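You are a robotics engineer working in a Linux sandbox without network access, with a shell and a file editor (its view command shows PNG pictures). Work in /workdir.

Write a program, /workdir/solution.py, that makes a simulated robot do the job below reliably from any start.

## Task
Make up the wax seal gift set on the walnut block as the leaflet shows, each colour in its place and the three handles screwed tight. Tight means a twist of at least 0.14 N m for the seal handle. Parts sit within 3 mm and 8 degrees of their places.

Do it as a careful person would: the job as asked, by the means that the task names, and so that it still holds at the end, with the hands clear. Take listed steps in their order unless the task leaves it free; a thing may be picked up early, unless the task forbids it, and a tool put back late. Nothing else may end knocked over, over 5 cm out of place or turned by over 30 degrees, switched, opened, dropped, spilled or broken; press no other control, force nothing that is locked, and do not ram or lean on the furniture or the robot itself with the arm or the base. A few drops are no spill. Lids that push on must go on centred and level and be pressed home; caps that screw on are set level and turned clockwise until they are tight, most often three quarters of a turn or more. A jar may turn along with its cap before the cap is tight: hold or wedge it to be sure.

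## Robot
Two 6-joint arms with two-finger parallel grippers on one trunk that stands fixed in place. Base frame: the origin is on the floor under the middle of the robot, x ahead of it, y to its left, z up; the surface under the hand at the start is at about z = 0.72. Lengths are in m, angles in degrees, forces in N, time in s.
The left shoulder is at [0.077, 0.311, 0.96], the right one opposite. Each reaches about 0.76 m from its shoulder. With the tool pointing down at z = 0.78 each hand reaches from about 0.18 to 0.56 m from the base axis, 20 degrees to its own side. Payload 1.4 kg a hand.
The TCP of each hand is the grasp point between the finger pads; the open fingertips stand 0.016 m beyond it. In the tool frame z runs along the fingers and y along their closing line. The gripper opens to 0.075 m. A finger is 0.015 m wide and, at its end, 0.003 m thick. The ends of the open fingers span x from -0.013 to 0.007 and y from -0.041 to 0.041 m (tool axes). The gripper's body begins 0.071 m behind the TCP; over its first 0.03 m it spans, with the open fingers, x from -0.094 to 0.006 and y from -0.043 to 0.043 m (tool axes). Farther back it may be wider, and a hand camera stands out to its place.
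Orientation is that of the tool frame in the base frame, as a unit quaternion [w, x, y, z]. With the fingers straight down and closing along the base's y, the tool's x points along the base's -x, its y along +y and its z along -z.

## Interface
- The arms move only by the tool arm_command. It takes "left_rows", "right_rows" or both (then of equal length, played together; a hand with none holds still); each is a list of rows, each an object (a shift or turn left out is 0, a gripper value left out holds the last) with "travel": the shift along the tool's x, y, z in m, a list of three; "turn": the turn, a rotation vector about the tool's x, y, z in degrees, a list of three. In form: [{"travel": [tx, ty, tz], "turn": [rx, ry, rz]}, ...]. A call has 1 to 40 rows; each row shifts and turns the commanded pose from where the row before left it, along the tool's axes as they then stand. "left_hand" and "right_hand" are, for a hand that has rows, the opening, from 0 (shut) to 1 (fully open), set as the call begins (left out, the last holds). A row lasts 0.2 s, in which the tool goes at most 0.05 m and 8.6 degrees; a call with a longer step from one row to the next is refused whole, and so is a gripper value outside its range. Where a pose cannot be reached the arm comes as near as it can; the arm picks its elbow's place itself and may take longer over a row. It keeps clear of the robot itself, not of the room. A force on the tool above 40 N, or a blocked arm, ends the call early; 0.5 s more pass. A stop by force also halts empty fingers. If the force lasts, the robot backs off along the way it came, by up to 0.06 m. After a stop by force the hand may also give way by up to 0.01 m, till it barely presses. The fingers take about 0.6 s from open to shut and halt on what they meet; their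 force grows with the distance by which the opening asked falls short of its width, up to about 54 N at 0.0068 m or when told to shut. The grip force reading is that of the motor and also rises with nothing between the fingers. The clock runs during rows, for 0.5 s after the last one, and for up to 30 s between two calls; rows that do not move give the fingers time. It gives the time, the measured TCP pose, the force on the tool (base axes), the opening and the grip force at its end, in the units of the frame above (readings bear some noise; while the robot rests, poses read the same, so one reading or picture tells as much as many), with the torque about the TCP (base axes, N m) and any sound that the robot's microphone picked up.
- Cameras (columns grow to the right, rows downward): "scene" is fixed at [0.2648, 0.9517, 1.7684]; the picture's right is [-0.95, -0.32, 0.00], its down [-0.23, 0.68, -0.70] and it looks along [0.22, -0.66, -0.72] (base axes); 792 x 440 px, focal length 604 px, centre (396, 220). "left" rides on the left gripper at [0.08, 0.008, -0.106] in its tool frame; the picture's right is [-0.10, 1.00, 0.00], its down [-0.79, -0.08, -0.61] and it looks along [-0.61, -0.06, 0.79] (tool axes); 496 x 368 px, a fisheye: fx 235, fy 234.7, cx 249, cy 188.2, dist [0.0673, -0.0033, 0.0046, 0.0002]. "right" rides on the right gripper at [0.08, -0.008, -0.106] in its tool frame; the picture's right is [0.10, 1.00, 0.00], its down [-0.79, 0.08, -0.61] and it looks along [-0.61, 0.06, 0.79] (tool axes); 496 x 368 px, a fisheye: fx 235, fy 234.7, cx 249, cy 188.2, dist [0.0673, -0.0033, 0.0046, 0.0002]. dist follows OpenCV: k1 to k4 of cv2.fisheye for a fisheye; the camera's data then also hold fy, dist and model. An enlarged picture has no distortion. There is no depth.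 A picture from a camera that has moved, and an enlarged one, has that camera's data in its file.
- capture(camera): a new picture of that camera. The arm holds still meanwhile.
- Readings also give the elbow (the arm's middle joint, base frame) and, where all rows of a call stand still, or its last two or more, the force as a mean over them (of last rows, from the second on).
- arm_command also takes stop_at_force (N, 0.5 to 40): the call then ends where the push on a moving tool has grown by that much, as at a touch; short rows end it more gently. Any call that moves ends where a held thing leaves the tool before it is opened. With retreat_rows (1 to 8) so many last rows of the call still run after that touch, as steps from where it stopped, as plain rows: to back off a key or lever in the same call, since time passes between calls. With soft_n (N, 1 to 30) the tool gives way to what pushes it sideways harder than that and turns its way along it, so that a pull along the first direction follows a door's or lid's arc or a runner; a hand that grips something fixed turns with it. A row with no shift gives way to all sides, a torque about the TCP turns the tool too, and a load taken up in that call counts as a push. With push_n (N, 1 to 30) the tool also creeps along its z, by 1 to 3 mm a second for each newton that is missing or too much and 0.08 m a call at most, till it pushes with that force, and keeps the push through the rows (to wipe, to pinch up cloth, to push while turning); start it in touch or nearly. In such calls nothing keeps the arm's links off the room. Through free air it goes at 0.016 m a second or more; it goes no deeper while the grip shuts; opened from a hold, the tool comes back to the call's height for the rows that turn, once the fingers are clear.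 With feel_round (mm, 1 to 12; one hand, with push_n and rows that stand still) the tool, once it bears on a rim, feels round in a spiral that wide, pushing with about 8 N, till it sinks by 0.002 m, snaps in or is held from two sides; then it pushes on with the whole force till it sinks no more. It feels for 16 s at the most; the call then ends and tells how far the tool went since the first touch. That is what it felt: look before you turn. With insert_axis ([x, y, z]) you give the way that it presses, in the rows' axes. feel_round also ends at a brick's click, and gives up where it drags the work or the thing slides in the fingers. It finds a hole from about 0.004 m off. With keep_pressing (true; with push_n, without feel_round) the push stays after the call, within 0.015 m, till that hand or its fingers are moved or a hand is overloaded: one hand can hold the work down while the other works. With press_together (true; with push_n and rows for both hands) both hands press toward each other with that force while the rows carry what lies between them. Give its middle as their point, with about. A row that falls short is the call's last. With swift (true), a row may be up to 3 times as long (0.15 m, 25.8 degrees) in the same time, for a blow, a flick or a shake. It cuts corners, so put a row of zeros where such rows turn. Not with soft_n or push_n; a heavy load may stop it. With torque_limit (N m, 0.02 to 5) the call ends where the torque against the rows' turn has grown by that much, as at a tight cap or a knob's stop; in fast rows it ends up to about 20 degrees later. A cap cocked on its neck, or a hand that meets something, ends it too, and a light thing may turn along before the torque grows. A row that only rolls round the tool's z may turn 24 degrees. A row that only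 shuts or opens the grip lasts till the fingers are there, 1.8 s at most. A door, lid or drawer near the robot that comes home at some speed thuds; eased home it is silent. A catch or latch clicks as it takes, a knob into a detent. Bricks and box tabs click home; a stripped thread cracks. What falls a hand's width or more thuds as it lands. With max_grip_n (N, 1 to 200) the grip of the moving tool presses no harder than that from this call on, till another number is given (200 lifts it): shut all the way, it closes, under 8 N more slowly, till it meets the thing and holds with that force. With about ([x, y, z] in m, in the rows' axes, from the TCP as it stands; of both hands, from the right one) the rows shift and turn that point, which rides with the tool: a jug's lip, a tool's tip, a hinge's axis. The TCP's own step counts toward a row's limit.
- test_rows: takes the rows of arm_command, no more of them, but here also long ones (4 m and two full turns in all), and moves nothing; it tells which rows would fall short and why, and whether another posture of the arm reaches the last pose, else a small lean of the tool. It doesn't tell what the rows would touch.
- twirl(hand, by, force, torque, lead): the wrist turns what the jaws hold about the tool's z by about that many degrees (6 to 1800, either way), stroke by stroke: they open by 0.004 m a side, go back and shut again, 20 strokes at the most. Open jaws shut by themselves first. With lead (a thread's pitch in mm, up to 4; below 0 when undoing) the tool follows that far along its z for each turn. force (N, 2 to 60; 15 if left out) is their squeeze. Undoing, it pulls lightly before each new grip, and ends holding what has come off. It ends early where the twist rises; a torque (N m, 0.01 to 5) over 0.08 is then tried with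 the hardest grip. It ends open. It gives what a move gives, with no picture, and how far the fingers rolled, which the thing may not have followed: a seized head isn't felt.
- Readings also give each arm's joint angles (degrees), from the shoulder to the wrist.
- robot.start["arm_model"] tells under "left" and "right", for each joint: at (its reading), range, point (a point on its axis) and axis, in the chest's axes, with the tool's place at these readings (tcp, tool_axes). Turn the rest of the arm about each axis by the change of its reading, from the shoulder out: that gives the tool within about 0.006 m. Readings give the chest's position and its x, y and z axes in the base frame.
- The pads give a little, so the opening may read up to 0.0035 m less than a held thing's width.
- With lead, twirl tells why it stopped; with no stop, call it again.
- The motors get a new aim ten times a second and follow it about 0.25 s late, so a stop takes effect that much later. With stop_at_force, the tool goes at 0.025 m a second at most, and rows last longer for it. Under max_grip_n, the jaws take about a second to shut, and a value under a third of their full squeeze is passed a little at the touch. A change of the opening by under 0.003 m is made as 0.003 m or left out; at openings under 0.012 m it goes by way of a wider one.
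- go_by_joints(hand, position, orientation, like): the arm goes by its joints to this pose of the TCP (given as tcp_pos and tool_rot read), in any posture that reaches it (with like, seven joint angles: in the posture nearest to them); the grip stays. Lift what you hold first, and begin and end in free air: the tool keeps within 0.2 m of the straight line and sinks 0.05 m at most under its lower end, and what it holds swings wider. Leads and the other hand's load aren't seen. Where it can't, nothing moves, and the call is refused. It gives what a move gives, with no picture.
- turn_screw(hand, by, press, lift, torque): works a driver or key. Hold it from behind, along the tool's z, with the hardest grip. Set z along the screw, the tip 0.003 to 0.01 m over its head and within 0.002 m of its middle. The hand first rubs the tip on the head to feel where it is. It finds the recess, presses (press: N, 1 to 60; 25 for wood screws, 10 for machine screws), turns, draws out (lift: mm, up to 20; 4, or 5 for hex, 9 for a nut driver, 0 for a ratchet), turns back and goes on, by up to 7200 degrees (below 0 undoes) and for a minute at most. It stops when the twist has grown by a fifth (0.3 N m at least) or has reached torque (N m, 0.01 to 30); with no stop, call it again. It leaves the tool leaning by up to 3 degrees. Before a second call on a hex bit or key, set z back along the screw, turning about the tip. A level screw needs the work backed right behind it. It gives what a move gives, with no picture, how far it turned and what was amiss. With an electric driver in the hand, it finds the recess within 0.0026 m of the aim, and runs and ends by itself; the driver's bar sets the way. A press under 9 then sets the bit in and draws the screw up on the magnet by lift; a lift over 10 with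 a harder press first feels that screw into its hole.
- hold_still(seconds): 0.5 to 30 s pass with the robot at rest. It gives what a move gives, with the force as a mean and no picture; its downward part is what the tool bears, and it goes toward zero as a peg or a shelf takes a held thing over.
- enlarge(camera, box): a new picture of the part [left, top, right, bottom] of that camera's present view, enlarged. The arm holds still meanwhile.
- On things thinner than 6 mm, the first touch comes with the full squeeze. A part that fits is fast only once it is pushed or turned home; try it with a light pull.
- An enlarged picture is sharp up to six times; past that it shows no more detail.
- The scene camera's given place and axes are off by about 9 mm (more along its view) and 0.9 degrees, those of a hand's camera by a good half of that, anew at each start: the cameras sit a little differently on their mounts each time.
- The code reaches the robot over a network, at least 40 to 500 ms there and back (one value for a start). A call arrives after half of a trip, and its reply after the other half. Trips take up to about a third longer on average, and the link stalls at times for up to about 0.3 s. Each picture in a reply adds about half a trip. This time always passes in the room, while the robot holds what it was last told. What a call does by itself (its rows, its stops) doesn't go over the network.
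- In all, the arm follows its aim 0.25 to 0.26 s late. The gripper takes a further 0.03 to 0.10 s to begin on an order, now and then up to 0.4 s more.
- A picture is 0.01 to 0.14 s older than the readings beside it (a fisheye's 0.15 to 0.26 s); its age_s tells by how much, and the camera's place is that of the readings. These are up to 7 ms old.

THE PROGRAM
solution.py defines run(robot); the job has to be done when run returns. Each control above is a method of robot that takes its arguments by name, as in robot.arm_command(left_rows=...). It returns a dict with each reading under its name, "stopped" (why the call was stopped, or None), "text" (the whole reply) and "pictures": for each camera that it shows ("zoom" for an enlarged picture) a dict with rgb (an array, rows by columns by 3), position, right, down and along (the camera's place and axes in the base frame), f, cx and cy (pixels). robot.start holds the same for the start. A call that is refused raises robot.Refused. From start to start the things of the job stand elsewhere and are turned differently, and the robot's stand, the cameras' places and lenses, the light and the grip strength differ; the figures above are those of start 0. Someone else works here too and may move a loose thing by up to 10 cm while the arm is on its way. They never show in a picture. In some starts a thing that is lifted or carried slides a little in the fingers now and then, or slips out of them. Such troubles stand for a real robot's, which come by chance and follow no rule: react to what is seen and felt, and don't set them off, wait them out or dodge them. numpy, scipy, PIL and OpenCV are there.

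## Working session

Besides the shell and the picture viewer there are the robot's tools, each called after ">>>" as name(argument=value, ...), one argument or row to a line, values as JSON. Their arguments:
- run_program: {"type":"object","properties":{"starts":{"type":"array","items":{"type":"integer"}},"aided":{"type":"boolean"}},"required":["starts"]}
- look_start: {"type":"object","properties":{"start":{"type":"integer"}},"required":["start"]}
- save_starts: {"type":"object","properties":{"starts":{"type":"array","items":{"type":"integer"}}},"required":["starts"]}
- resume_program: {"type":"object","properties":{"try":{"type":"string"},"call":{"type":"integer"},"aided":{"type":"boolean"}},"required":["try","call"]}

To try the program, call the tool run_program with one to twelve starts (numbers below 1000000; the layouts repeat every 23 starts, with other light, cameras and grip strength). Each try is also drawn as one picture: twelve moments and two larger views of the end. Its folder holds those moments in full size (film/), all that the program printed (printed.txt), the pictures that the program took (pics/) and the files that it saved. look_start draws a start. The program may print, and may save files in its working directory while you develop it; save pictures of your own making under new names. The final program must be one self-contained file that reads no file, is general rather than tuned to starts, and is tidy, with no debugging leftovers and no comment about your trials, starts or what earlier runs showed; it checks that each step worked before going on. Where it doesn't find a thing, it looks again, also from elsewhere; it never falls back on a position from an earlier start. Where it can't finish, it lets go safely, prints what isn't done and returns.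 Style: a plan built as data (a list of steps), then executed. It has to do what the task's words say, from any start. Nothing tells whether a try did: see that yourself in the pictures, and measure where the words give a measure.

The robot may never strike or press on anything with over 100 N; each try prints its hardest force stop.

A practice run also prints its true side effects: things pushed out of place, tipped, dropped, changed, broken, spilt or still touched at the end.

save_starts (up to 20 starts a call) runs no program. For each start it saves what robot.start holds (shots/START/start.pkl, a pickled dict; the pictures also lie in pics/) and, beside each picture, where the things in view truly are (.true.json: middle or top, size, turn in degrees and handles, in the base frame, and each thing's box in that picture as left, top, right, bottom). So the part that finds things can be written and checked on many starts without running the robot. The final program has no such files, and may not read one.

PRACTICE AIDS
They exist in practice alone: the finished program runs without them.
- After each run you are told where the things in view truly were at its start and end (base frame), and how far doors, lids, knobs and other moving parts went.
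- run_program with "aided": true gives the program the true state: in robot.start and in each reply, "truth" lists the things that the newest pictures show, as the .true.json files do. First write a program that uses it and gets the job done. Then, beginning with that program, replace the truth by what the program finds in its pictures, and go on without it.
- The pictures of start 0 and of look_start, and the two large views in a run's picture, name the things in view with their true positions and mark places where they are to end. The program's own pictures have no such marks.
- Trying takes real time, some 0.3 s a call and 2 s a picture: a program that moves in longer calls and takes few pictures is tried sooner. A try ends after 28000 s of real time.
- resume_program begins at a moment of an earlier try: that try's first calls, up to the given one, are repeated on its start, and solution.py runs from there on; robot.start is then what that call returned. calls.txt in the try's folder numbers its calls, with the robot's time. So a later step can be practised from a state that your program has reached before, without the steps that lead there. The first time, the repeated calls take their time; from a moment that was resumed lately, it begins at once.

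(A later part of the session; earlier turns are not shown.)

```bash
cd /workdir/dev; cat work.py
```

```text
# ---------------------------------------------------------------- the work

LIKELY, CLOSE = 0.25, 0.3
ON_STUD, SCREWED_HOME, STUD_TOP = 21 * MM, 16 * MM, 25 * MM
PRESS = 5 * MM
SC = [6, 2, 9]
STROKE_OPENING, STROKE_GRIP, STROKE_PACE, TWIST = 43 * MM, 45, 6, 0.2


def seat_of(pocket):
    return shift(np.r_[np.array(POCKETS[pocket][0]) * MM, -POCKET_DEPTH])


def highest_corner(form, T, goal):
    """How far the underside of a part is above where it belongs, at the most."""
    home = apply(nearest_turn(form, goal, T), form.shape.corners)
    return (apply(T, form.shape.corners) - home)[home[:, 2] < goal[2, 3] + MM, 2].max()


def spiral(radius):
    """Level shifts that wind outward to a radius in mm."""
    return [0.24 * MM * a * np.array([np.cos(a), np.sin(a), 0]) for a in np.sqrt(np.arange(0, (radius / 0.24) ** 2, 11))]


def resting_pose(hand):
    return hand.base @ tool_pose([0.3, 0.45 * SIDE[hand.name], 0.96])


class Bench:
    """The two hands, and what they know of the things on the table."""

    def __init__(self, robot):
        self.hands = [Hand(robot, name) for name in SIDE]
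        self.sightings, self.placed, self.upset, self.failed_grips = [], {}, set(), []

    def fixed(self, but=()):
        return [(PARTS[name].form.shape, T) for name, T in self.placed.items() if name not in but]

    def loose(self, but=None):
        return [(s.part.form.shape, s.pose) for s in self.sightings if s is not but and s.score > LIKELY]

    def things(self):
        return self.fixed() + self.loose()

    # Getting about

    def travel(self, hand, T, opening=None):
        """Brings a hand to a pose, with the other hand out of the way."""
        for other in self.hands:
            if other is not hand:
                self.park(other)
        self.fly(hand, T, opening)

    def fly(self, hand, T, opening=None):
        """Moves as high over the things as it has to."""
        obstacles, hand.error = Obstacles(self.things()), np.zeros((2, 3))
        paths = [hand.arc(*[shift(Z * max(0, level - P[2, 3])) @ P for P in (hand.pose, T)], T)
                 for level in (-1, 0.06, 0.1, 0.14, 0.19)]
        hand.follow(min(paths, key=lambda path: obstacles.risk(hand, path, max(opening or 0, hand.width))), opening=opening)

    def park(self, hand):
        if not hand.parked:
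            self.fly(hand, resting_pose(hand))
            hand.parked = True

    def withdraw(self, hand):
        up = hovering(hand.pose, HOVER)
        hand.move(up if hand.room(up) > 5 else hand.pose @ shift(-HOVER * Z))

    # Looking

    def observe(self, hand, point, radius, doubtful=(), anchor=True):
        """Takes a picture, and corrects the hand's pose by the block and the parts that are surely in their places."""
        view, sure = hand.look(point, radius), [name for name in self.placed if name not in doubtful]
        blockers = hand.gripper() + hand.carried() + self.loose() + self.fixed(but=sure)
        tool, shown = localise(view, hand.pose, point, self.fixed(but=doubtful), blockers)
        if shown:
            hand.correct(tool, anchor and shown > 0.25)
            view.pose = tool @ hand.mount
        return view

    def search(self, hand, point, radius):
        """Looks for loose parts round a point and brings the sightings up to date."""
        view, blockers = self.observe(hand, point, radius), hand.gripper() + self.fixed()
        found = detect(view, [p for p in PARTS.values() if p.name not in self.placed], blockers, self.sightings)

        def in_plain_view(s):
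            corners = apply(s.pose, s.part.form.shape.corners)
            return (length(corners - view.eye).max() < CLOSE + 0.05 and view.shows(view.pixels(corners), 15).all()
                    and view.hidden(corners + 4 * MM * Z, blockers + [(RAISED, HERE)]).mean() < 0.2)

        def worth(s):
            return s.score / (s.distance + 0.3)

        self.sightings = [s for s in self.sightings if not in_plain_view(s)]
        for new in found:
            rivals = [s for s in self.sightings if s not in found and s.part.colour == new.part.colour
                      and length(middle_of(s.part, s.pose) - middle_of(new.part, new.pose))
                      < 0.55 * (s.part.form.shape.radius + new.part.form.shape.radius)]
            if all(worth(new) > 0.8 * worth(s) for s in rivals):
                self.sightings = [s for s in self.sightings if s not in rivals] + [new]
        return found

    def face(self, point, distance, aside=0):
        """Brings the hand that has the best view of a point there."""
        things, options = self.fixed() + [(RAISED, HERE)], []
        things = [(shape, T) for shape, T in things if shape.distance(apply(inv(T), point)) > 0]
        obstacles = Obstacles(self.things())
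        for hand in self.hands:
            across = max(0, -SIDE[hand.name] * apply(inv(hand.base), point)[1])
            for cost, T in hand.vantages(point, distance, aside):
                eye = (T @ hand.mount)[:3, 3]
                cost += any(shape.entry(apply(inv(P), eye), apply(inv(P), point[None])) < 0.9 for shape, P in things)
                cost += 10 * obstacles.risk_at(T, hand.width) + 0.3 * hand.parked + 3 * across
                options.append((cost, hand, T))
        if not options:
            return None
        _, hand, T = min(options, key=lambda o: o[0])
        self.travel(hand, T)
        return hand

    def look_at(self, point, distance, radius, aside=0):
        hand = self.face(point, distance, aside)
        return self.search(hand, point, radius) if hand else []

    def take_bearings(self, hand, point, distance, aside):
        """Searches a picture for the whole block, and tells whether the hand has learnt from it."""
        for _, T in hand.vantages(point, distance, aside)[:1]:
            hand.follow(hand.arc(T))
            view = hand.look(point, 0.19)
            block, score = max((fit(view, FIXTURE, T, 3, 10, hand.gripper(), view.likeness("pale"), 14)
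                                for T in search_block(view, point)), key=lambda f: f[1])
            if score > 0.45 and (not hand.anchors or alike(block, HERE, 60, 12)):
                tool = inv(block) @ hand.pose
                if not hand.anchors:
                    hand.base = inv(shift(block[:3, 3]) @ turn(Z * np.degrees(np.arctan2(block[1, 0], block[0, 0]))))
                hand.correct(tool, anchor=True)
                hand.error = np.zeros((2, 3))
                return True
        return False

    def find_block(self):
        """Each hand finds how its camera sits, and sees the block from several sides."""
        for hand in self.hands:
            hand.follow(hand.arc(resting_pose(hand)), opening=FULL_OPENING)
        for hand in self.hands:
            calibrated = bool(hand.anchors) or hand.calibrate()
            for x, y, aside in ((0.54, 0.03, 0), (0.54, 0.03, 20), (0.5, 0.2, 0), (0.5, -0.12, 0), (0.38, 0.03, 0)):
                point = np.array([x, y * SIDE[hand.name], 0.72 - TABLE])
                if not calibrated:
                    hand.follow(hand.arc(tool_pose([0.35, point[1] + 0.15 * SIDE[hand.name], 0.96], aside)))
                    calibrated = hand.calibrate()
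                if calibrated and not hand.anchors:
                    self.take_bearings(hand, point, 0.42, aside)
            if not hand.anchors:
                raise Setback("the block was not found")
            for distance, aside in ((0.32, 35), (0.32, -35), (0.25, 0)):
                self.take_bearings(hand, np.zeros(3), distance, aside * SIDE[hand.name])
            self.park(hand)

    def survey(self, aside=0):
        for x, y in ((0.11, 0.13), (0.11, 0.39), (-0.16, 0.39), (-0.16, 0.13),
                     (-0.16, -0.13), (-0.16, -0.39), (0.11, -0.39), (0.11, -0.13)):
            self.look_at(np.array([x, y, -15 * MM]), 0.36, 0.165, aside)

    def find(self, part):
        """Looks closely wherever a part may be, from several sides, till it is seen well."""
        for aside, enough in ((0, 0.38), (35, 0.32), (-35, 0.26)):
            tried = []
            if aside:
                self.survey(aside / 2)
            for _ in range(5):
                leads = [s for s in self.sightings if s.part.colour == part.colour
                         and all(length(middle_of(s.part, s.pose) - p) > 0.03 for p in tried)]
                if not leads:
                    break
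                lead = max(leads, key=lambda s: s.score + 1 if s.part is part else s.distance - s.score)
                spot = middle_of(lead.part, lead.pose)
                found = self.look_at(spot, 0.2, 0.06 if lead.score > LIKELY else 0.12, aside)
                good = [s for s in found if s.part is part and s.score > enough]
                if good:
                    return max(good, key=lambda s: s.score)
                near = [s for s in found if s.part.colour == part.colour and length(middle_of(s.part, s.pose) - spot) < 0.03]
                if not any(s.score > LIKELY for s in near):
                    self.look_at(spot, 0.34, 0.17, aside)
                tried.append(spot)
        raise Setback(f"the {part.name} was not found")

    def watch(self, hand, point=None):
        """Looks how the part sits in the fingers, and tells its pose."""
        part, hold, _ = hand.load
        point = middle_of(part, hand.pose @ inv(hold)) if point is None else point
        view = self.observe(hand, point, part.form.shape.radius + 0.03)
        T, score = in_fingers(view, part, hand.pose @ inv(hold), hand.pose, hand.gripper() + self.fixed())
        if score < 0.22:
            raise Setback(f"the {part.name} does not show in the fingers")
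        hand.load = hand.load._replace(hold=inv(T) @ hand.pose)
        return T

    def sits(self, view, hand, name, slack=0):
        """Whether a picture shows a part where it was put."""
        part, goal = PARTS[name], self.placed[name]
        T, score = refit(view, part, goal, hand.gripper() + self.fixed([name]), 3, [1.5, 1.5, 3])
        return score > 0.3 and astray(view, part.form, T, goal) < part.form.play + slack

    def amiss(self, *names, slack=0):
        """The parts that are not in their places, after looks from other sides too where that is in doubt."""
        places = {name: middle_of(PARTS[name], self.placed[name]) for name in names if name in self.placed}
        amiss = []
        for half in (-1, 1):
            doubtful = [name for name in places if places[name][1] * half > 0]
            for aside in (0, 35, -35):
                middle = np.mean([places[name] for name in doubtful], 0) if doubtful else None
                if doubtful and (hand := self.face(middle, 0.24, aside)):
                    view = self.observe(hand, middle, 0.085, doubtful)
                    doubtful = [name for name in doubtful if not self.sits(view, hand, name, slack)]
            amiss += doubtful
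        return amiss

    def check(self, *names):
        """A part that is out of place counts as loose again; a handle, or a die under one, as not yet tight."""
        amiss = self.amiss(*names)
        for name, T in [(name, self.placed[name]) for name in amiss]:
            handles = {other for other, P in self.placed.items() if PARTS[other].form is HANDLE and length(P[:2, 3] - T[:2, 3]) < 0.01}
            self.upset |= handles
            if not handles:
                self.lose(PARTS[name], T)
        if amiss:
            raise Setback(f"not in place: {', '.join(amiss)}")

    def lose(self, part, T):
        """Notes where to look first for a part that is loose."""
        self.placed.pop(part.name, None)
        self.upset.add(part.name)
        middle = middle_of(part, T)
        self.sightings.append(Sighting(part, shift(Z * min(0, 0.03 - GROUND.gap(middle))) @ T, LIKELY, CLOSE))

    # Handling

    def approach(self, part, goal):
        """Brings an open hand over a part, ready for a grip from which there is a way to the goal."""
        seen, hand = self.find(part), None
        for _ in range(6):
            def surcharge(candidate, T):
                failed = sum(3.0 * alike(T, other, 25, 25) for other in self.failed_grips)
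                return failed - (0 if candidate is not hand else 1.5 * alike(hovering(T, HOVER), hand.pose, 20, 14))

            route = Route(part.form, goal, self.hands, Obstacles(self.fixed() + self.loose(but=seen)))
            take = route.take(seen.pose, surcharge)
            if take.cost == np.inf:
                raise Setback(f"there is no way to grip the {part.name}")
            over = hovering(seen.pose @ take.grip, HOVER)
            if take.hand is hand and alike(over, hand.pose, 20, 14):
                return take, seen, route
            hand = take.hand
            self.travel(hand, over, take.opening)
            found = self.search(hand, middle_of(part, seen.pose), 0.075)
            found = [s for s in found if s.part is part and s.score > max(LIKELY, 0.5 * seen.score)]
            if found:
                seen = max(found, key=lambda s: s.score)
            else:
                self.failed_grips.append(seen.pose @ take.grip)
                self.lose(part, seen.pose)
                seen, hand = self.find(part), None
        raise Setback(f"the {part.name} is not seen the same way twice")

    def scoop(self, hand, grip, take):
        """With slanting jaws, slides the lower fingertip along the table in under a handle and keeps it down."""
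        side = -int(np.sign(grip[2, 1]))
        finger = apply(grip @ shift(side * Y * take.opening / 2), FINGERS[side].corners)
        ahead = unit(-side * grip[:3, 1] * [1, 1, 0])
        touching = shift(-Z * (SURFACE.gap(finger).min() + SC[1] * MM)) @ grip
        path = [shift(ahead * mm * MM) @ touching for mm in np.arange(-6, SC[0] + 1, 2)]
        hand.follow(between(hand.pose, path[0], 4 * MM) + path + between(path[-1], shift(-Z * SC[2] * MM) @ path[-1], 3 * MM), pressing=True)

    def pick_up(self, part, goal):
        take, seen, route = self.approach(part, goal)
        hand, grip = take.hand, seen.pose @ take.grip
        self.failed_grips.append(grip)
        hand.move(hovering(grip, 24 * MM), opening=take.opening)
        if take.makeshift and abs(grip[2, 1]) > 0.4:
            self.scoop(hand, grip, take)
        else:
            hand.move(grip, 5 * MM, stop_at_force=10)
        hand.shut(part.form.squeeze)
        width = hand.width + part.form.squeeze * PAD_GIVE
        if abs(width - take.width) > 3.5 * MM:
            raise Setback(f"the fingers have missed the {part.name}")
        hand.load = Load(part, part.form.as_felt(take.hold, width), width)
        self.sightings = [s for s in self.sightings if s is not seen and (s.part is not part or s.score > LIKELY)]
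        hand.move(shift(0.015 * Z) @ hovering(hand.pose, HOVER - 0.015))
        self.watch(hand)
        self.failed_grips.pop()
        return take, route

    def release(self, hand):
        hand.open(hand.load.width + 2 * NARROW_GAP + MM)
        self.withdraw(hand)

    def set_down(self, hand, T):
        part, hold, _ = hand.load
        self.travel(hand, shift(Z * 0.04) @ T @ hold)
        with suppress(Setback):
            self.watch(hand)
        hand.move(shift(Z * 0.02) @ T @ hand.load.hold)
        lowest = apply(T, part.form.shape.corners)[:, 2].min()
        hand.move(shift(Z * (TABLE - PRESS - lowest)) @ T @ hand.load.hold, 4 * MM, pressing=True)
        self.release(hand)
        self.lose(part, T)

    def fetch(self, part, goal):
        """Gets a part into a hand in such a way that it can be put at its goal."""
        for _ in range(5):
            take, route = self.pick_up(part, goal)
            hand = take.hand
            T, arrived = route.put(hand, hand.load.hold, hand.load.width, take.makeshift)
            if T is None:
                raise Setback(f"the {part.name} is held awkwardly")
            if arrived:
                return hand, T
            self.set_down(hand, T)
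        raise Setback(f"the {part.name} does not come to lie handily")

    def insert(self, hand, goal, depth):
        """Lines the held part up over its goal, where a rim stands this high, and lowers it home.

        The camera is least sure of how far away the part is; if it catches on the rim, it feels round, also nearer and farther."""
        part, obstacles, spot = hand.load.part, Obstacles(self.things()), middle_of(hand.load.part, goal)

        def above(height, farther=0):
            away = unit((spot - (hand.pose @ hand.mount)[:3, 3]) * [1, 1, 0])
            return shift(Z * height + away * farther * MM) @ goal @ hand.load.hold

        self.travel(hand, above(depth + 25 * MM))
        T = self.watch(hand)
        for farther, radius in ((0, 0), (0, 3), (0, 4.5), (-2, 3), (2, 3), (0, 4.5)):
            goal = nearest_turn(part.form, goal, T)
            if hand.room(above(0)) < 2 or obstacles.crowding(above(depth - MM)[None], *np.full((2, 1), hand.width)) == np.inf:
                break
            hand.follow([above(depth + mm * MM, farther) for mm in (14, 9, 4)])
            self.watch(hand, spot)
            down = [above(z, farther) for z in np.linspace(depth + 3 * MM, depth - PRESS, 4)]
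            hand.follow(down + [shift(p) @ down[-1] for p in spiral(radius)] + [above(-2.5 * MM, farther)], pressing=True)
            T = self.watch(hand, spot)
            if highest_corner(part.form, T, goal) < depth / 2 and length(middle_of(part, T)[:2] - spot[:2]) < 5 * MM:
                return goal
        if part.form is HANDLE or highest_corner(part.form, T, goal) > depth + 3 * MM:
            raise Setback(f"the {part.name} does not go in")
        return goal

    def put(self, name, goal, depth):
        part = PARTS[name]
        hand, goal = self.fetch(part, goal)
        self.placed[name] = self.insert(hand, goal, depth)
        self.sightings = [s for s in self.sightings if s.part is not part]
        self.release(hand)
        return hand

    def lay(self, name, pocket):
        if name not in self.placed:
            hand, part = self.put(name, seat_of(pocket), POCKET_DEPTH), PARTS[name]
            view = self.observe(hand, middle_of(part, self.placed[name]), part.form.shape.radius + 0.03, [name])
            if not self.sits(view, hand, name):
                self.check(name)

    def recover(self):
        """After a setback, sets down what is still held and takes the hands out of the things."""
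        for hand in self.hands:
            if hand.holding:
                with suppress(Setback):
                    self.put_aside(hand)
            if hand.holding:
                with suppress(Setback):
                    hand.move(shift(Z * (TABLE - hand.pose[2, 3])) @ hand.pose, 5 * MM, stop_at_force=8, pressing=True)
            if hand.load:
                self.lose(hand.load.part, hand.carried()[0][1])
            if hand.anchors and not hand.parked:
                with suppress(Setback):
                    hand.open(max(hand.width + 8 * MM, 15 * MM))
                    self.withdraw(hand)

    def put_aside(self, hand):
        hand.move(shift(Z * 0.03) @ hand.pose)
        part, hold, width = hand.load
        T, _ = Route(part.form, HERE, self.hands, Obstacles(self.things())).put(hand, hold, width, makeshift=True)
        if T is not None:
            self.set_down(hand, T)

    # Screwing

    def stroke(self, name):
        """The hand and the poses for a long clockwise stroke round a standing handle, with steep fingers if possible."""
        obstacles, options = Obstacles(self.fixed([name]) + self.loose()), []
        bulb = shift(np.r_[self.placed[name][:2, 3], 58 * MM + (ON_STUD + SCREWED_HOME) / 2 - POCKET_DEPTH])
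        for hand, lean in product(self.hands, range(10, 56, 5)):
            poses = np.array([bulb @ tool_pose([0, 0, 0], heading, lean) @ shift(-PADS) for heading in range(720, 0, -6)])
            free = (hand.room(poses) > 12) & (hand.angles(poses)[:, 2] > 45) & (hand.room(poses @ shift(-HOVER * Z)) > 6)
            free[free] = obstacles.crowding(poses[free], *np.outer([STROKE_OPENING, 27 * MM], np.ones(free.sum()))) < 2.5
            for first, last in np.flatnonzero(np.diff(np.r_[False, free, False])).reshape(-1, 2):
                spare = max(0, last - first - 25) // 2
                worth = min(last - first, 25) - np.interp(lean, [0, 40, 55], [0, 5, 16])
                options += [(worth, hand, poses[first + spare:last - spare])] * int(last - first > 5)
        if not options:
            raise Setback(f"there is no room to turn the {name}")
        return max(options, key=lambda o: o[0])[1:]

    def examine(self, hand, name, die):
        """Looks at a handle on its die, and tells the gap between the two."""
        seat, blockers = self.placed[die], hand.gripper() + self.fixed([name, die])
        view = self.observe(hand, seat[:3, 3] + 0.03 * Z, 0.06, [name], anchor=False)
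        D, _ = refit(view, PARTS[die], seat, blockers + [(HANDLE.shape, self.placed[name])], 4, [0.7, 0.7, 3], np.zeros(3))
        H, score = refit(view, PARTS[name], D @ inv(seat) @ self.placed[name], blockers, 3, [0.4, 0.4, 3], np.zeros(3))
        if score < LIKELY:
            raise Setback(f"the {name} does not show on its die")
        gap = (inv(D) @ H)[2, 3] - SCREWED_HOME
        self.placed[name] = seat @ shift(Z * np.clip(SCREWED_HOME + gap, SCREWED_HOME, ON_STUD))
        return gap

    def rehearse(self, hand, poses, name, die):
        """Goes backward along a stroke with open fingers, and tells the poses to aim at so as to follow it truly."""
        self.travel(hand, poses[-1] @ shift(-HOVER * Z), STROKE_OPENING)
        self.examine(hand, name, die)
        marks, errors = [len(poses) - 1, len(poses) // 2, 0], []
        for last, mark in zip(marks[:1] + marks, marks):
            hand.follow(between(hand.pose, poses[last], 10 * MM) + list(poses[mark:last][::-1]), STROKE_PACE)
            self.examine(hand, name, die)
            errors.append(hand.error)
        errors = interp1d(marks, errors, axis=0)(range(len(poses)))
        return np.array([nudged(T, *-error) for T, error in zip(poses, errors)])

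    def twist(self, hand, poses, piece):
        """Turns through a stroke piece by piece, and tells how far it got and whether the handle withstood."""
        for end in range(piece, len(poses) + piece - 1, piece):
            hand.follow(shift(-Z * PRESS) @ poses[end - piece + 1:end + 1], STROKE_PACE, pressing=True)
            if hand.read("wrist_torque")[2] > TWIST:
                return end, True
        return len(poses), False

    def screw_on(self, name, die):
        """Sets a handle on its die's stud and turns it stroke by stroke, till it has twice withstood the twist."""
        if self.amiss(name, slack=6 * MM):
            self.lose(PARTS[name], self.placed[name])
            self.check(die)
        if die not in self.placed:
            raise Setback(f"the {die} is not in its pocket")
        if name not in self.placed:
            self.put(name, self.placed[die] @ shift(Z * ON_STUD), STUD_TOP - ON_STUD)
        hand, poses = self.stroke(name)
        poses = self.rehearse(hand, poses, name, die)
        gap, stops, turned = self.placed[name][2, 3] + POCKET_DEPTH - SCREWED_HOME, 0, 0
        while turned < 3000 and stops < 4:
            hand.error = np.zeros((2, 3))
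            hand.shut(STROKE_GRIP if turned < 2000 else 200)
            if abs(hand.width - 26 * MM) > 3 * MM:
                raise Setback(f"the fingers have missed the {name}")
            end, withstood = self.twist(hand, poses, 5 if gap < 1.5 * MM or stops else len(poses))
            hand.open(STROKE_OPENING)
            gap, stops, turned = self.examine(hand, name, die), (stops + 1) * withstood, turned + 6 * end
            if stops > 1 and gap < 1.5 * MM:
                self.placed[name] = self.placed[die] @ shift(Z * SCREWED_HOME)
                return self.withdraw(hand)
            hand.error = np.zeros((2, 3))
            hand.follow(poses[end::-1], STROKE_PACE)
        raise Setback(f"the {name} does not get tight")
```

>>> run_program(
  starts=[9,10,11,32,33,34,55,56,57,3],
  aided=true,
)

```text
start 9: the program ran to its end; ended at 180 s after 95 calls; force stops 0; side effects: none; picture: runs/026_start9/film.png
truly, at the start (base frame, m): square seal die middle [0.613, -0.263, 0.741], turned 133.0 degrees; hexagonal seal die middle [0.428, -0.148, 0.741], turned -24.0 degrees; triangular seal die middle [0.371, 0.122, 0.732], turned 66.0 degrees; sealing wax stick middle [0.53, 0.33, 0.736], turned -92.0 degrees; sealing wax stick middle [0.382, 0.199, 0.734], turned 32.0 degrees; sealing wax stick middle [0.375, 0.401, 0.726], turned 40.0 degrees; sealing wax stick middle [0.467, 0.392, 0.736], turned 145.0 degrees; tea light middle [0.56, 0.375, 0.737], turned -84.0 degrees; seal handle middle [0.503, -0.245, 0.743], turned -175.0 degrees; seal handle middle [0.488, -0.156, 0.741], turned -23.0 degrees; seal handle middle [0.737, -0.053, 0.732], turned 7.0 degrees; walnut gift block middle [0.515, 0.025, 0.738], turned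 -90.0 degrees; seal set kit board middle [0.515, 0.025, 0.732], turned -90.0 degrees; folded blue t-shirt middle [0.29, -0.747, 0.751], turned -89.0 degrees; round stamp middle [0.46, -0.67, 0.736], turned -90.0 degrees; folded blue t-shirt middle [0.294, -0.754, 0.73], turned -91.0 degrees
truly, at the end (base frame, m): square seal die middle [0.613, -0.263, 0.741], turned 133.0 degrees; hexagonal seal die middle [0.428, -0.148, 0.741], turned -24.0 degrees; triangular seal die middle [0.371, 0.122, 0.732], turned 66.0 degrees; sealing wax stick middle [0.53, 0.33, 0.736], turned -92.0 degrees; sealing wax stick middle [0.382, 0.199, 0.734], turned 32.0 degrees; sealing wax stick middle [0.375, 0.401, 0.726], turned 40.0 degrees; sealing wax stick middle [0.467, 0.392, 0.736], turned 145.0 degrees; tea light middle [0.56, 0.375, 0.737], turned -84.0 degrees; seal handle middle [0.503, -0.245, 0.743], turned -175.0 degrees; seal handle middle [0.488, -0.156, 0.741], turned -23.0 degrees; seal handle middle [0.737, -0.053, 0.732], turned 7.0 degrees; folded blue t-shirt middle [0.29, -0.747, 0.751], turned -89.0 degrees; round stamp middle [0.46, -0.67, 0.736], turned -90.0 degrees; folded blue t-shirt middle [0.294, -0.754, 0.73], turned -91.0 degrees

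start 10: the program ran to its end; ended at 181 s after 94 calls; force stops 0; side effects: none; picture: runs/026_start10/film.png
truly, at the start (base frame, m): square seal die middle [0.397, -0.039, 0.741], turned 130.0 degrees; hexagonal seal die middle [0.378, -0.215, 0.732], turned 137.0 degrees; triangular seal die middle [0.447, -0.245, 0.741], turned -139.0 degrees; sealing wax stick middle [0.465, 0.415, 0.736], turned -85.0 degrees; sealing wax stick middle [0.494, 0.328, 0.736], turned -104.0 degrees; sealing wax stick middle [0.381, 0.345, 0.734], turned 67.0 degrees; sealing wax stick middle [0.375, 0.219, 0.734], turned -105.0 degrees; tea light middle [0.507, 0.493, 0.737], turned -117.0 degrees; seal handle middle [0.588, -0.309, 0.732], turned 123.0 degrees; seal handle middle [0.714, -0.033, 0.732], turned -99.0 degrees; seal handle middle [0.387, 0.081, 0.736], turned 143.0 degrees; folded blue t-shirt middle [0.29, -0.647, 0.751], turned -89.0 degrees; folded blue t-shirt middle [0.294, -0.654, 0.73], turned -91.0 degrees; round stamp middle [0.46, -0.57, 0.736], turned -90.0 degrees; walnut gift block middle [0.515, 0.125, 0.738], turned -90.0 degrees; seal set kit board middle [0.515, 0.125, 0.732], turned -90.0 degrees
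truly, at the end (base frame, m): square seal die middle [0.397, -0.039, 0.741], turned 130.0 degrees; hexagonal seal die middle [0.378, -0.215, 0.732], turned 137.0 degrees; triangular seal die middle [0.447, -0.245, 0.741], turned -139.0 degrees; sealing wax stick middle [0.465, 0.415, 0.736], turned -85.0 degrees; sealing wax stick middle [0.494, 0.328, 0.736], turned -104.0 degrees; sealing wax stick middle [0.381, 0.345, 0.734], turned 67.0 degrees; sealing wax stick middle [0.375, 0.219, 0.734], turned -105.0 degrees; tea light middle [0.507, 0.493, 0.737], turned -117.0 degrees; seal handle middle [0.588, -0.309, 0.732], turned 123.0 degrees; seal handle middle [0.779, -0.055, 0.732], turned -34.0 degrees; seal handle middle [0.387, 0.081, 0.736], turned 143.0 degrees; walnut gift block middle [0.515, 0.125, 0.738], turned -90.0 degrees; seal set kit board middle [0.515, 0.125, 0.732], turned -90.0 degrees; folded blue t-shirt middle [0.29, -0.647, 0.751], turned -89.0 degrees; folded blue t-shirt middle [0.294, -0.654, 0.73], turned -91.0 degrees; round stamp middle [0.46, -0.57, 0.736], turned -90.0 degrees
dev limit on setbacks

start 11: the program ran to its end; ended at 232 s after 125 calls; force stops 1, the hardest at 40 N; side effects: none; picture: runs/026_start11/film.png
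truly, at the start (base frame, m): square seal die middle [0.459, 0.029, 0.741], turned 2.0 degrees; hexagonal seal die middle [0.511, -0.04, 0.741], turned 149.0 degrees; triangular seal die middle [0.431, 0.129, 0.737], turned -119.0 degrees; sealing wax stick middle [0.426, 0.361, 0.726], turned 154.0 degrees; sealing wax stick middle [0.547, 0.32, 0.736], turned 79.0 degrees; sealing wax stick middle [0.559, 0.513, 0.734], turned -1.0 degrees; sealing wax stick middle [0.644, 0.502, 0.735], turned -139.0 degrees; tea light middle [0.504, 0.504, 0.734], turned 125.0 degrees; seal handle middle [0.562, -0.168, 0.741], turned 9.0 degrees; seal handle middle [0.427, -0.268, 0.732], turned -129.0 degrees; seal handle middle [0.73, -0.101, 0.732], turned 48.0 degrees; walnut gift block middle [0.565, 0.125, 0.738], turned -90.0 degrees; folded blue t-shirt middle [0.34, -0.647, 0.751], turned -89.0 degrees; seal set kit board middle [0.565, 0.125, 0.732], turned -90.0 degrees; folded blue t-shirt middle [0.344, -0.654, 0.73], turned -91.0 degrees; round stamp middle [0.51, -0.57, 0.736], turned -90.0 degrees
truly, at the end (base frame, m): square seal die middle [0.459, 0.029, 0.741], turned 2.0 degrees; hexagonal seal die middle [0.511, -0.04, 0.741], turned 149.0 degrees; triangular seal die middle [0.431, 0.129, 0.737], turned -119.0 degrees; sealing wax stick middle [0.426, 0.361, 0.726], turned 154.0 degrees; sealing wax stick middle [0.547, 0.32, 0.736], turned 79.0 degrees; sealing wax stick middle [0.559, 0.513, 0.734], turned -1.0 degrees; sealing wax stick middle [0.644, 0.502, 0.735], turned -139.0 degrees; tea light middle [0.504, 0.504, 0.734], turned 125.0 degrees; seal handle middle [0.562, -0.168, 0.741], turned 9.0 degrees; seal handle middle [0.427,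 -0.268, 0.732], turned -129.0 degrees; seal handle middle [0.734, -0.108, 0.732], turned 151.0 degrees; folded blue t-shirt middle [0.34, -0.647, 0.751], turned -89.0 degrees; folded blue t-shirt middle [0.344, -0.654, 0.73], turned -91.0 degrees; round stamp middle [0.51, -0.57, 0.736], turned -90.0 degrees

start 32: the program ran to its end; ended at 178 s after 92 calls; force stops 0; side effects: none; picture: runs/026_start32/film.png
truly, at the start (base frame, m): square seal die middle [0.613, -0.263, 0.741], turned 133.0 degrees; hexagonal seal die middle [0.428, -0.148, 0.741], turned -24.0 degrees; triangular seal die middle [0.371, 0.122, 0.732], turned 66.0 degrees; sealing wax stick middle [0.53, 0.33, 0.736], turned -92.0 degrees; sealing wax stick middle [0.382, 0.199, 0.734], turned 32.0 degrees; sealing wax stick middle [0.375, 0.401, 0.726], turned 40.0 degrees; sealing wax stick middle [0.467, 0.392, 0.736], turned 145.0 degrees; tea light middle [0.56, 0.375, 0.737], turned -84.0 degrees; seal handle middle [0.503, -0.245, 0.743], turned -175.0 degrees; seal handle middle [0.488, -0.156, 0.741], turned -23.0 degrees; seal handle middle [0.737, -0.053, 0.732], turned 7.0 degrees; round stamp middle [0.46, -0.67, 0.736], turned -90.0 degrees; folded blue t-shirt middle [0.29, -0.747, 0.751], turned -89.0 degrees; walnut gift block middle [0.515, 0.025, 0.738], turned -90.0 degrees; folded blue t-shirt middle [0.294, -0.754, 0.73], turned -91.0 degrees; seal set kit board middle [0.515, 0.025, 0.732], turned -90.0 degrees
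truly, at the end (base frame, m): square seal die middle [0.613, -0.263, 0.741], turned 133.0 degrees; hexagonal seal die middle [0.428, -0.148, 0.741], turned -24.0 degrees; triangular seal die middle [0.371, 0.122, 0.732], turned 66.0 degrees; sealing wax stick middle [0.53, 0.33, 0.736], turned -92.0 degrees; sealing wax stick middle [0.382, 0.199, 0.734], turned 32.0 degrees; sealing wax stick middle [0.375, 0.401, 0.726], turned 40.0 degrees; sealing wax stick middle [0.467, 0.392, 0.736], turned 145.0 degrees; tea light middle [0.56, 0.375, 0.737], turned -84.0 degrees; seal handle middle [0.503, -0.245, 0.743], turned -175.0 degrees; seal handle middle [0.488, -0.156, 0.741], turned -23.0 degrees; seal handle middle [0.737, -0.053, 0.732], turned 7.0 degrees; folded blue t-shirt middle [0.29, -0.747, 0.751], turned -89.0 degrees; round stamp middle [0.46, -0.67, 0.736], turned -90.0 degrees; folded blue t-shirt middle [0.294, -0.754, 0.73], turned -91.0 degrees

start 33: the program ran to its end; ended at 202 s after 102 calls; force stops 0; side effects: none; picture: runs/026_start33/film.png
truly, at the start (base frame, m): square seal die middle [0.397, -0.039, 0.741], turned 130.0 degrees; hexagonal seal die middle [0.378, -0.215, 0.732], turned 137.0 degrees; triangular seal die middle [0.447, -0.245, 0.741], turned -139.0 degrees; sealing wax stick middle [0.465, 0.415, 0.736], turned -85.0 degrees; sealing wax stick middle [0.494, 0.328, 0.736], turned -104.0 degrees; sealing wax stick middle [0.381, 0.345, 0.734], turned 67.0 degrees; sealing wax stick middle [0.375, 0.219, 0.734], turned -105.0 degrees; tea light middle [0.507, 0.493, 0.737], turned -117.0 degrees; seal handle middle [0.588, -0.309, 0.732], turned 123.0 degrees; seal handle middle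 [0.714, -0.033, 0.732], turned -99.0 degrees; seal handle middle [0.387, 0.081, 0.736], turned 143.0 degrees; folded blue t-shirt middle [0.29, -0.647, 0.751], turned -89.0 degrees; round stamp middle [0.46, -0.57, 0.736], turned -90.0 degrees; folded blue t-shirt middle [0.294, -0.654, 0.73], turned -91.0 degrees
truly, at the end (base frame, m): square seal die middle [0.397, -0.039, 0.741], turned 130.0 degrees; hexagonal seal die middle [0.378, -0.215, 0.732], turned 137.0 degrees; triangular seal die middle [0.447, -0.245, 0.741], turned -139.0 degrees; sealing wax stick middle [0.465, 0.415, 0.736], turned -85.0 degrees; sealing wax stick middle [0.494, 0.328, 0.736], turned -104.0 degrees; sealing wax stick middle [0.381, 0.345, 0.734], turned 67.0 degrees; sealing wax stick middle [0.375, 0.219, 0.734], turned -105.0 degrees; tea light middle [0.507, 0.493, 0.737], turned -117.0 degrees; seal handle middle [0.588, -0.309, 0.732], turned 123.0 degrees; seal handle middle [0.758, -0.062, 0.732], turned 131.0 degrees; seal handle middle [0.387, 0.081, 0.736], turned 143.0 degrees; folded blue t-shirt middle [0.29, -0.647, 0.751], turned -89.0 degrees; round stamp middle [0.46, -0.57, 0.736], turned -90.0 degrees; folded blue t-shirt middle [0.294, -0.654, 0.73], turned -91.0 degrees; walnut gift block middle [0.515, 0.125, 0.738], turned -90.0 degrees

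start 34: the program ran to its end; ended at 254 s after 147 calls; force stops 0; side effects: none; picture: runs/026_start34/film.png
truly, at the start (base frame, m): square seal die middle [0.459, 0.029, 0.741], turned 2.0 degrees; hexagonal seal die middle [0.511, -0.04, 0.741], turned 149.0 degrees; triangular seal die middle [0.431, 0.129, 0.737], turned -119.0 degrees; sealing wax stick middle [0.426, 0.361, 0.726], turned 154.0 degrees; sealing wax stick middle [0.547, 0.32, 0.736], turned 79.0 degrees; sealing wax stick middle [0.559, 0.513, 0.734], turned -1.0 degrees; sealing wax stick middle [0.644, 0.502, 0.735], turned -139.0 degrees; tea light middle [0.504, 0.504, 0.734], turned 125.0 degrees; seal handle middle [0.562, -0.168, 0.741], turned 9.0 degrees; seal handle middle [0.427, -0.268, 0.732], turned -129.0 degrees; seal handle middle [0.73, -0.101, 0.732], turned 48.0 degrees; folded blue t-shirt middle [0.34, -0.647, 0.751], turned -89.0 degrees; round stamp middle [0.51, -0.57, 0.736], turned -90.0 degrees; folded blue t-shirt middle [0.344, -0.654, 0.73], turned -91.0 degrees
truly, at the end (base frame, m): square seal die middle [0.459, 0.029, 0.741], turned 2.0 degrees; hexagonal seal die middle [0.511, -0.04, 0.741], turned 149.0 degrees; triangular seal die middle [0.431, 0.129, 0.737], turned -119.0 degrees; sealing wax stick middle [0.426, 0.361, 0.726], turned 154.0 degrees; sealing wax stick middle [0.547, 0.32, 0.736], turned 79.0 degrees; sealing wax stick middle [0.559, 0.513, 0.734], turned -1.0 degrees; sealing wax stick middle [0.644, 0.502, 0.735], turned -139.0 degrees; tea light middle [0.504, 0.504, 0.734], turned 125.0 degrees; seal handle middle [0.562, -0.168, 0.741], turned 9.0 degrees; seal handle middle [0.427, -0.268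, 0.732], turned -129.0 degrees; seal handle middle [0.739, -0.128, 0.732], turned -63.0 degrees; folded blue t-shirt middle [0.34, -0.647, 0.751], turned -89.0 degrees; folded blue t-shirt middle [0.344, -0.654, 0.73], turned -91.0 degrees; round stamp middle [0.51, -0.57, 0.736], turned -90.0 degrees

start 55: the program ran to its end; ended at 189 s after 93 calls; force stops 0; side effects: none; picture: runs/026_start55/film.png
truly, at the start (base frame, m): square seal die middle [0.613, -0.263, 0.741], turned 133.0 degrees; hexagonal seal die middle [0.428, -0.148, 0.741], turned -24.0 degrees; triangular seal die middle [0.371, 0.122, 0.732], turned 66.0 degrees; sealing wax stick middle [0.53, 0.33, 0.736], turned -92.0 degrees; sealing wax stick middle [0.382, 0.199, 0.734], turned 32.0 degrees; sealing wax stick middle [0.375, 0.401, 0.726], turned 40.0 degrees; sealing wax stick middle [0.467, 0.392, 0.736], turned 145.0 degrees; tea light middle [0.56, 0.375, 0.737], turned -84.0 degrees; seal handle middle [0.503, -0.245, 0.743], turned -175.0 degrees; seal handle middle [0.488, -0.156, 0.741], turned -23.0 degrees; seal handle middle [0.737, -0.053, 0.732], turned 7.0 degrees; folded blue t-shirt middle [0.29, -0.747, 0.751], turned -89.0 degrees; walnut gift block middle [0.515, 0.025, 0.738], turned -90.0 degrees; round stamp middle [0.46, -0.67, 0.736], turned -90.0 degrees; folded blue t-shirt middle [0.294, -0.754, 0.73], turned -91.0 degrees; seal set kit board middle [0.515, 0.025, 0.732], turned -90.0 degrees
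truly, at the end (base frame, m): square seal die middle [0.613, -0.263, 0.741], turned 133.0 degrees; hexagonal seal die middle [0.428, -0.148, 0.741], turned -24.0 degrees; triangular seal die middle [0.371, 0.122, 0.732], turned 66.0 degrees; sealing wax stick middle [0.53, 0.33, 0.736], turned -92.0 degrees; sealing wax stick middle [0.382, 0.199, 0.734], turned 32.0 degrees; sealing wax stick middle [0.375, 0.401, 0.726], turned 40.0 degrees; sealing wax stick middle [0.467, 0.392, 0.736], turned 145.0 degrees; tea light middle [0.56, 0.375, 0.737], turned -84.0 degrees; seal handle middle [0.503, -0.245, 0.743], turned -175.0 degrees; seal handle middle [0.488, -0.156, 0.741], turned -23.0 degrees; seal handle middle [0.737, -0.053, 0.732], turned 7.0 degrees; folded blue t-shirt middle [0.29, -0.747, 0.751], turned -89.0 degrees; round stamp middle [0.46, -0.67, 0.736], turned -90.0 degrees; folded blue t-shirt middle [0.294, -0.754, 0.73], turned -91.0 degrees

start 56: the program ran to its end; ended at 215 s after 108 calls; force stops 0; side effects: none; picture: runs/026_start56/film.png
truly, at the start (base frame, m): square seal die middle [0.397, -0.039, 0.741], turned 130.0 degrees; hexagonal seal die middle [0.378, -0.215, 0.732], turned 137.0 degrees; triangular seal die middle [0.447, -0.245, 0.741], turned -139.0 degrees; sealing wax stick middle [0.465, 0.415, 0.736], turned -85.0 degrees; sealing wax stick middle [0.494, 0.328, 0.736], turned -104.0 degrees; sealing wax stick middle [0.381, 0.345, 0.734], turned 67.0 degrees; sealing wax stick middle [0.375, 0.219, 0.734], turned -105.0 degrees; tea light middle [0.507, 0.493, 0.737], turned -117.0 degrees; seal handle middle [0.588, -0.309, 0.732], turned 123.0 degrees; seal handle middle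 [0.714, -0.033, 0.732], turned -99.0 degrees; seal handle middle [0.387, 0.081, 0.736], turned 143.0 degrees; walnut gift block middle [0.515, 0.125, 0.738], turned -90.0 degrees; seal set kit board middle [0.515, 0.125, 0.732], turned -90.0 degrees
truly, at the end (base frame, m): square seal die middle [0.397, -0.039, 0.741], turned 130.0 degrees; hexagonal seal die middle [0.378, -0.215, 0.732], turned 137.0 degrees; triangular seal die middle [0.447, -0.245, 0.741], turned -139.0 degrees; sealing wax stick middle [0.465, 0.415, 0.736], turned -85.0 degrees; sealing wax stick middle [0.494, 0.328, 0.736], turned -104.0 degrees; sealing wax stick middle [0.381, 0.345, 0.734], turned 67.0 degrees; sealing wax stick middle [0.375, 0.219, 0.734], turned -105.0 degrees; tea light middle [0.507, 0.493, 0.737], turned -117.0 degrees; seal handle middle [0.588, -0.309, 0.732], turned 123.0 degrees; seal handle middle [0.766, -0.071, 0.732], turned 132.0 degrees; seal handle middle [0.387, 0.081, 0.736], turned 143.0 degrees; folded blue t-shirt middle [0.29, -0.647, 0.751], turned -89.0 degrees; round stamp middle [0.46, -0.57, 0.736], turned -90.0 degrees; folded blue t-shirt middle [0.294, -0.654, 0.73], turned -91.0 degrees; walnut gift block middle [0.515, 0.125, 0.738], turned -90.0 degrees

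start 57: the program ran to its end; ended at 196 s after 109 calls; force stops 0; side effects: none; picture: runs/026_start57/film.png
truly, at the start (base frame, m): square seal die middle [0.459, 0.029, 0.741], turned 2.0 degrees; hexagonal seal die middle [0.511, -0.04, 0.741], turned 149.0 degrees; triangular seal die middle [0.431, 0.129, 0.737], turned -119.0 degrees; sealing wax stick middle [0.426, 0.361, 0.726], turned 154.0 degrees; sealing wax stick middle [0.547, 0.32, 0.736], turned 79.0 degrees; sealing wax stick middle [0.559, 0.513, 0.734], turned -1.0 degrees; sealing wax stick middle [0.644, 0.502, 0.735], turned -139.0 degrees; tea light middle [0.504, 0.504, 0.734], turned 125.0 degrees; seal handle middle [0.562, -0.168, 0.741], turned 9.0 degrees; seal handle middle [0.427, -0.268, 0.732], turned -129.0 degrees; seal handle middle [0.73, -0.101, 0.732], turned 48.0 degrees; folded blue t-shirt middle [0.34, -0.647, 0.751], turned -89.0 degrees; folded blue t-shirt middle [0.344, -0.654, 0.73], turned -91.0 degrees; round stamp middle [0.51, -0.57, 0.736], turned -90.0 degrees
truly, at the end (base frame, m): square seal die middle [0.459, 0.029, 0.741], turned 2.0 degrees; hexagonal seal die middle [0.511, -0.04, 0.741], turned 149.0 degrees; triangular seal die middle [0.431, 0.129, 0.737], turned -119.0 degrees; sealing wax stick middle [0.426, 0.361, 0.726], turned 154.0 degrees; sealing wax stick middle [0.547, 0.32, 0.736], turned 79.0 degrees; sealing wax stick middle [0.559, 0.513, 0.734], turned -1.0 degrees; sealing wax stick middle [0.644, 0.502, 0.735], turned -139.0 degrees; tea light middle [0.504, 0.504, 0.734], turned 125.0 degrees; seal handle middle [0.562, -0.168, 0.741], turned 9.0 degrees; seal handle middle [0.427, -0.268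, 0.732], turned -129.0 degrees; seal handle middle [0.735, -0.108, 0.732], turned 153.0 degrees; folded blue t-shirt middle [0.34, -0.647, 0.751], turned -89.0 degrees; folded blue t-shirt middle [0.344, -0.654, 0.73], turned -91.0 degrees; round stamp middle [0.51, -0.57, 0.736], turned -90.0 degrees

start 3: the program ran to its end; ended at 379 s after 166 calls; force stops 0; side effects: none; picture: runs/026_start3/film.png
truly, at the start (base frame, m): square seal die middle [0.618, -0.188, 0.741], turned -130.0 degrees; hexagonal seal die middle [0.601, -0.094, 0.741], turned 22.0 degrees; triangular seal die middle [0.368, -0.106, 0.727], turned 95.0 degrees; sealing wax stick middle [0.469, 0.367, 0.736], turned -108.0 degrees; sealing wax stick middle [0.43, 0.508, 0.734], turned -180.0 degrees; sealing wax stick middle [0.384, 0.171, 0.726], turned 4.0 degrees; sealing wax stick middle [0.583, 0.437, 0.736], turned -166.0 degrees; tea light middle [0.561, 0.337, 0.737], turned 34.0 degrees; seal handle middle [0.394, -0.239, 0.739], turned -143.0 degrees; seal handle middle [0.48, -0.11, 0.741], turned -91.0 degrees; seal handle middle [0.66, 0.041, 0.734], turned -43.0 degrees; round stamp middle [0.46, -0.57, 0.736], turned -90.0 degrees; folded blue t-shirt middle [0.29, -0.647, 0.751], turned -89.0 degrees; folded blue t-shirt middle [0.294, -0.654, 0.73], turned -91.0 degrees; walnut gift block middle [0.515, 0.125, 0.738], turned -90.0 degrees; seal set kit board middle [0.515, 0.125, 0.732], turned -90.0 degrees
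truly, at the end (base frame, m): square seal die middle [0.618, -0.188, 0.741], turned -130.0 degrees; hexagonal seal die middle [0.601, -0.094, 0.741], turned 22.0 degrees; triangular seal die middle [0.368, -0.106, 0.727], turned 95.0 degrees; sealing wax stick middle [0.469, 0.367, 0.736], turned -108.0 degrees; sealing wax stick middle [0.43, 0.508, 0.734], turned -180.0 degrees; sealing wax stick middle [0.384, 0.171, 0.726], turned 4.0 degrees; sealing wax stick middle [0.583, 0.437, 0.736], turned -166.0 degrees; tea light middle [0.561, 0.337, 0.737], turned 34.0 degrees; seal handle middle [0.393, -0.239, 0.739], turned -143.0 degrees; seal handle middle [0.48, -0.11, 0.741], turned -91.0 degrees; seal handle middle [0.653, 0.039, 0.735], turned 138.0 degrees; folded blue t-shirt middle [0.29, -0.647, 0.751], turned -89.0 degrees; round stamp middle [0.46, -0.57, 0.736], turned -90.0 degrees; folded blue t-shirt middle [0.294, -0.654, 0.73], turned -91.0 degrees
```

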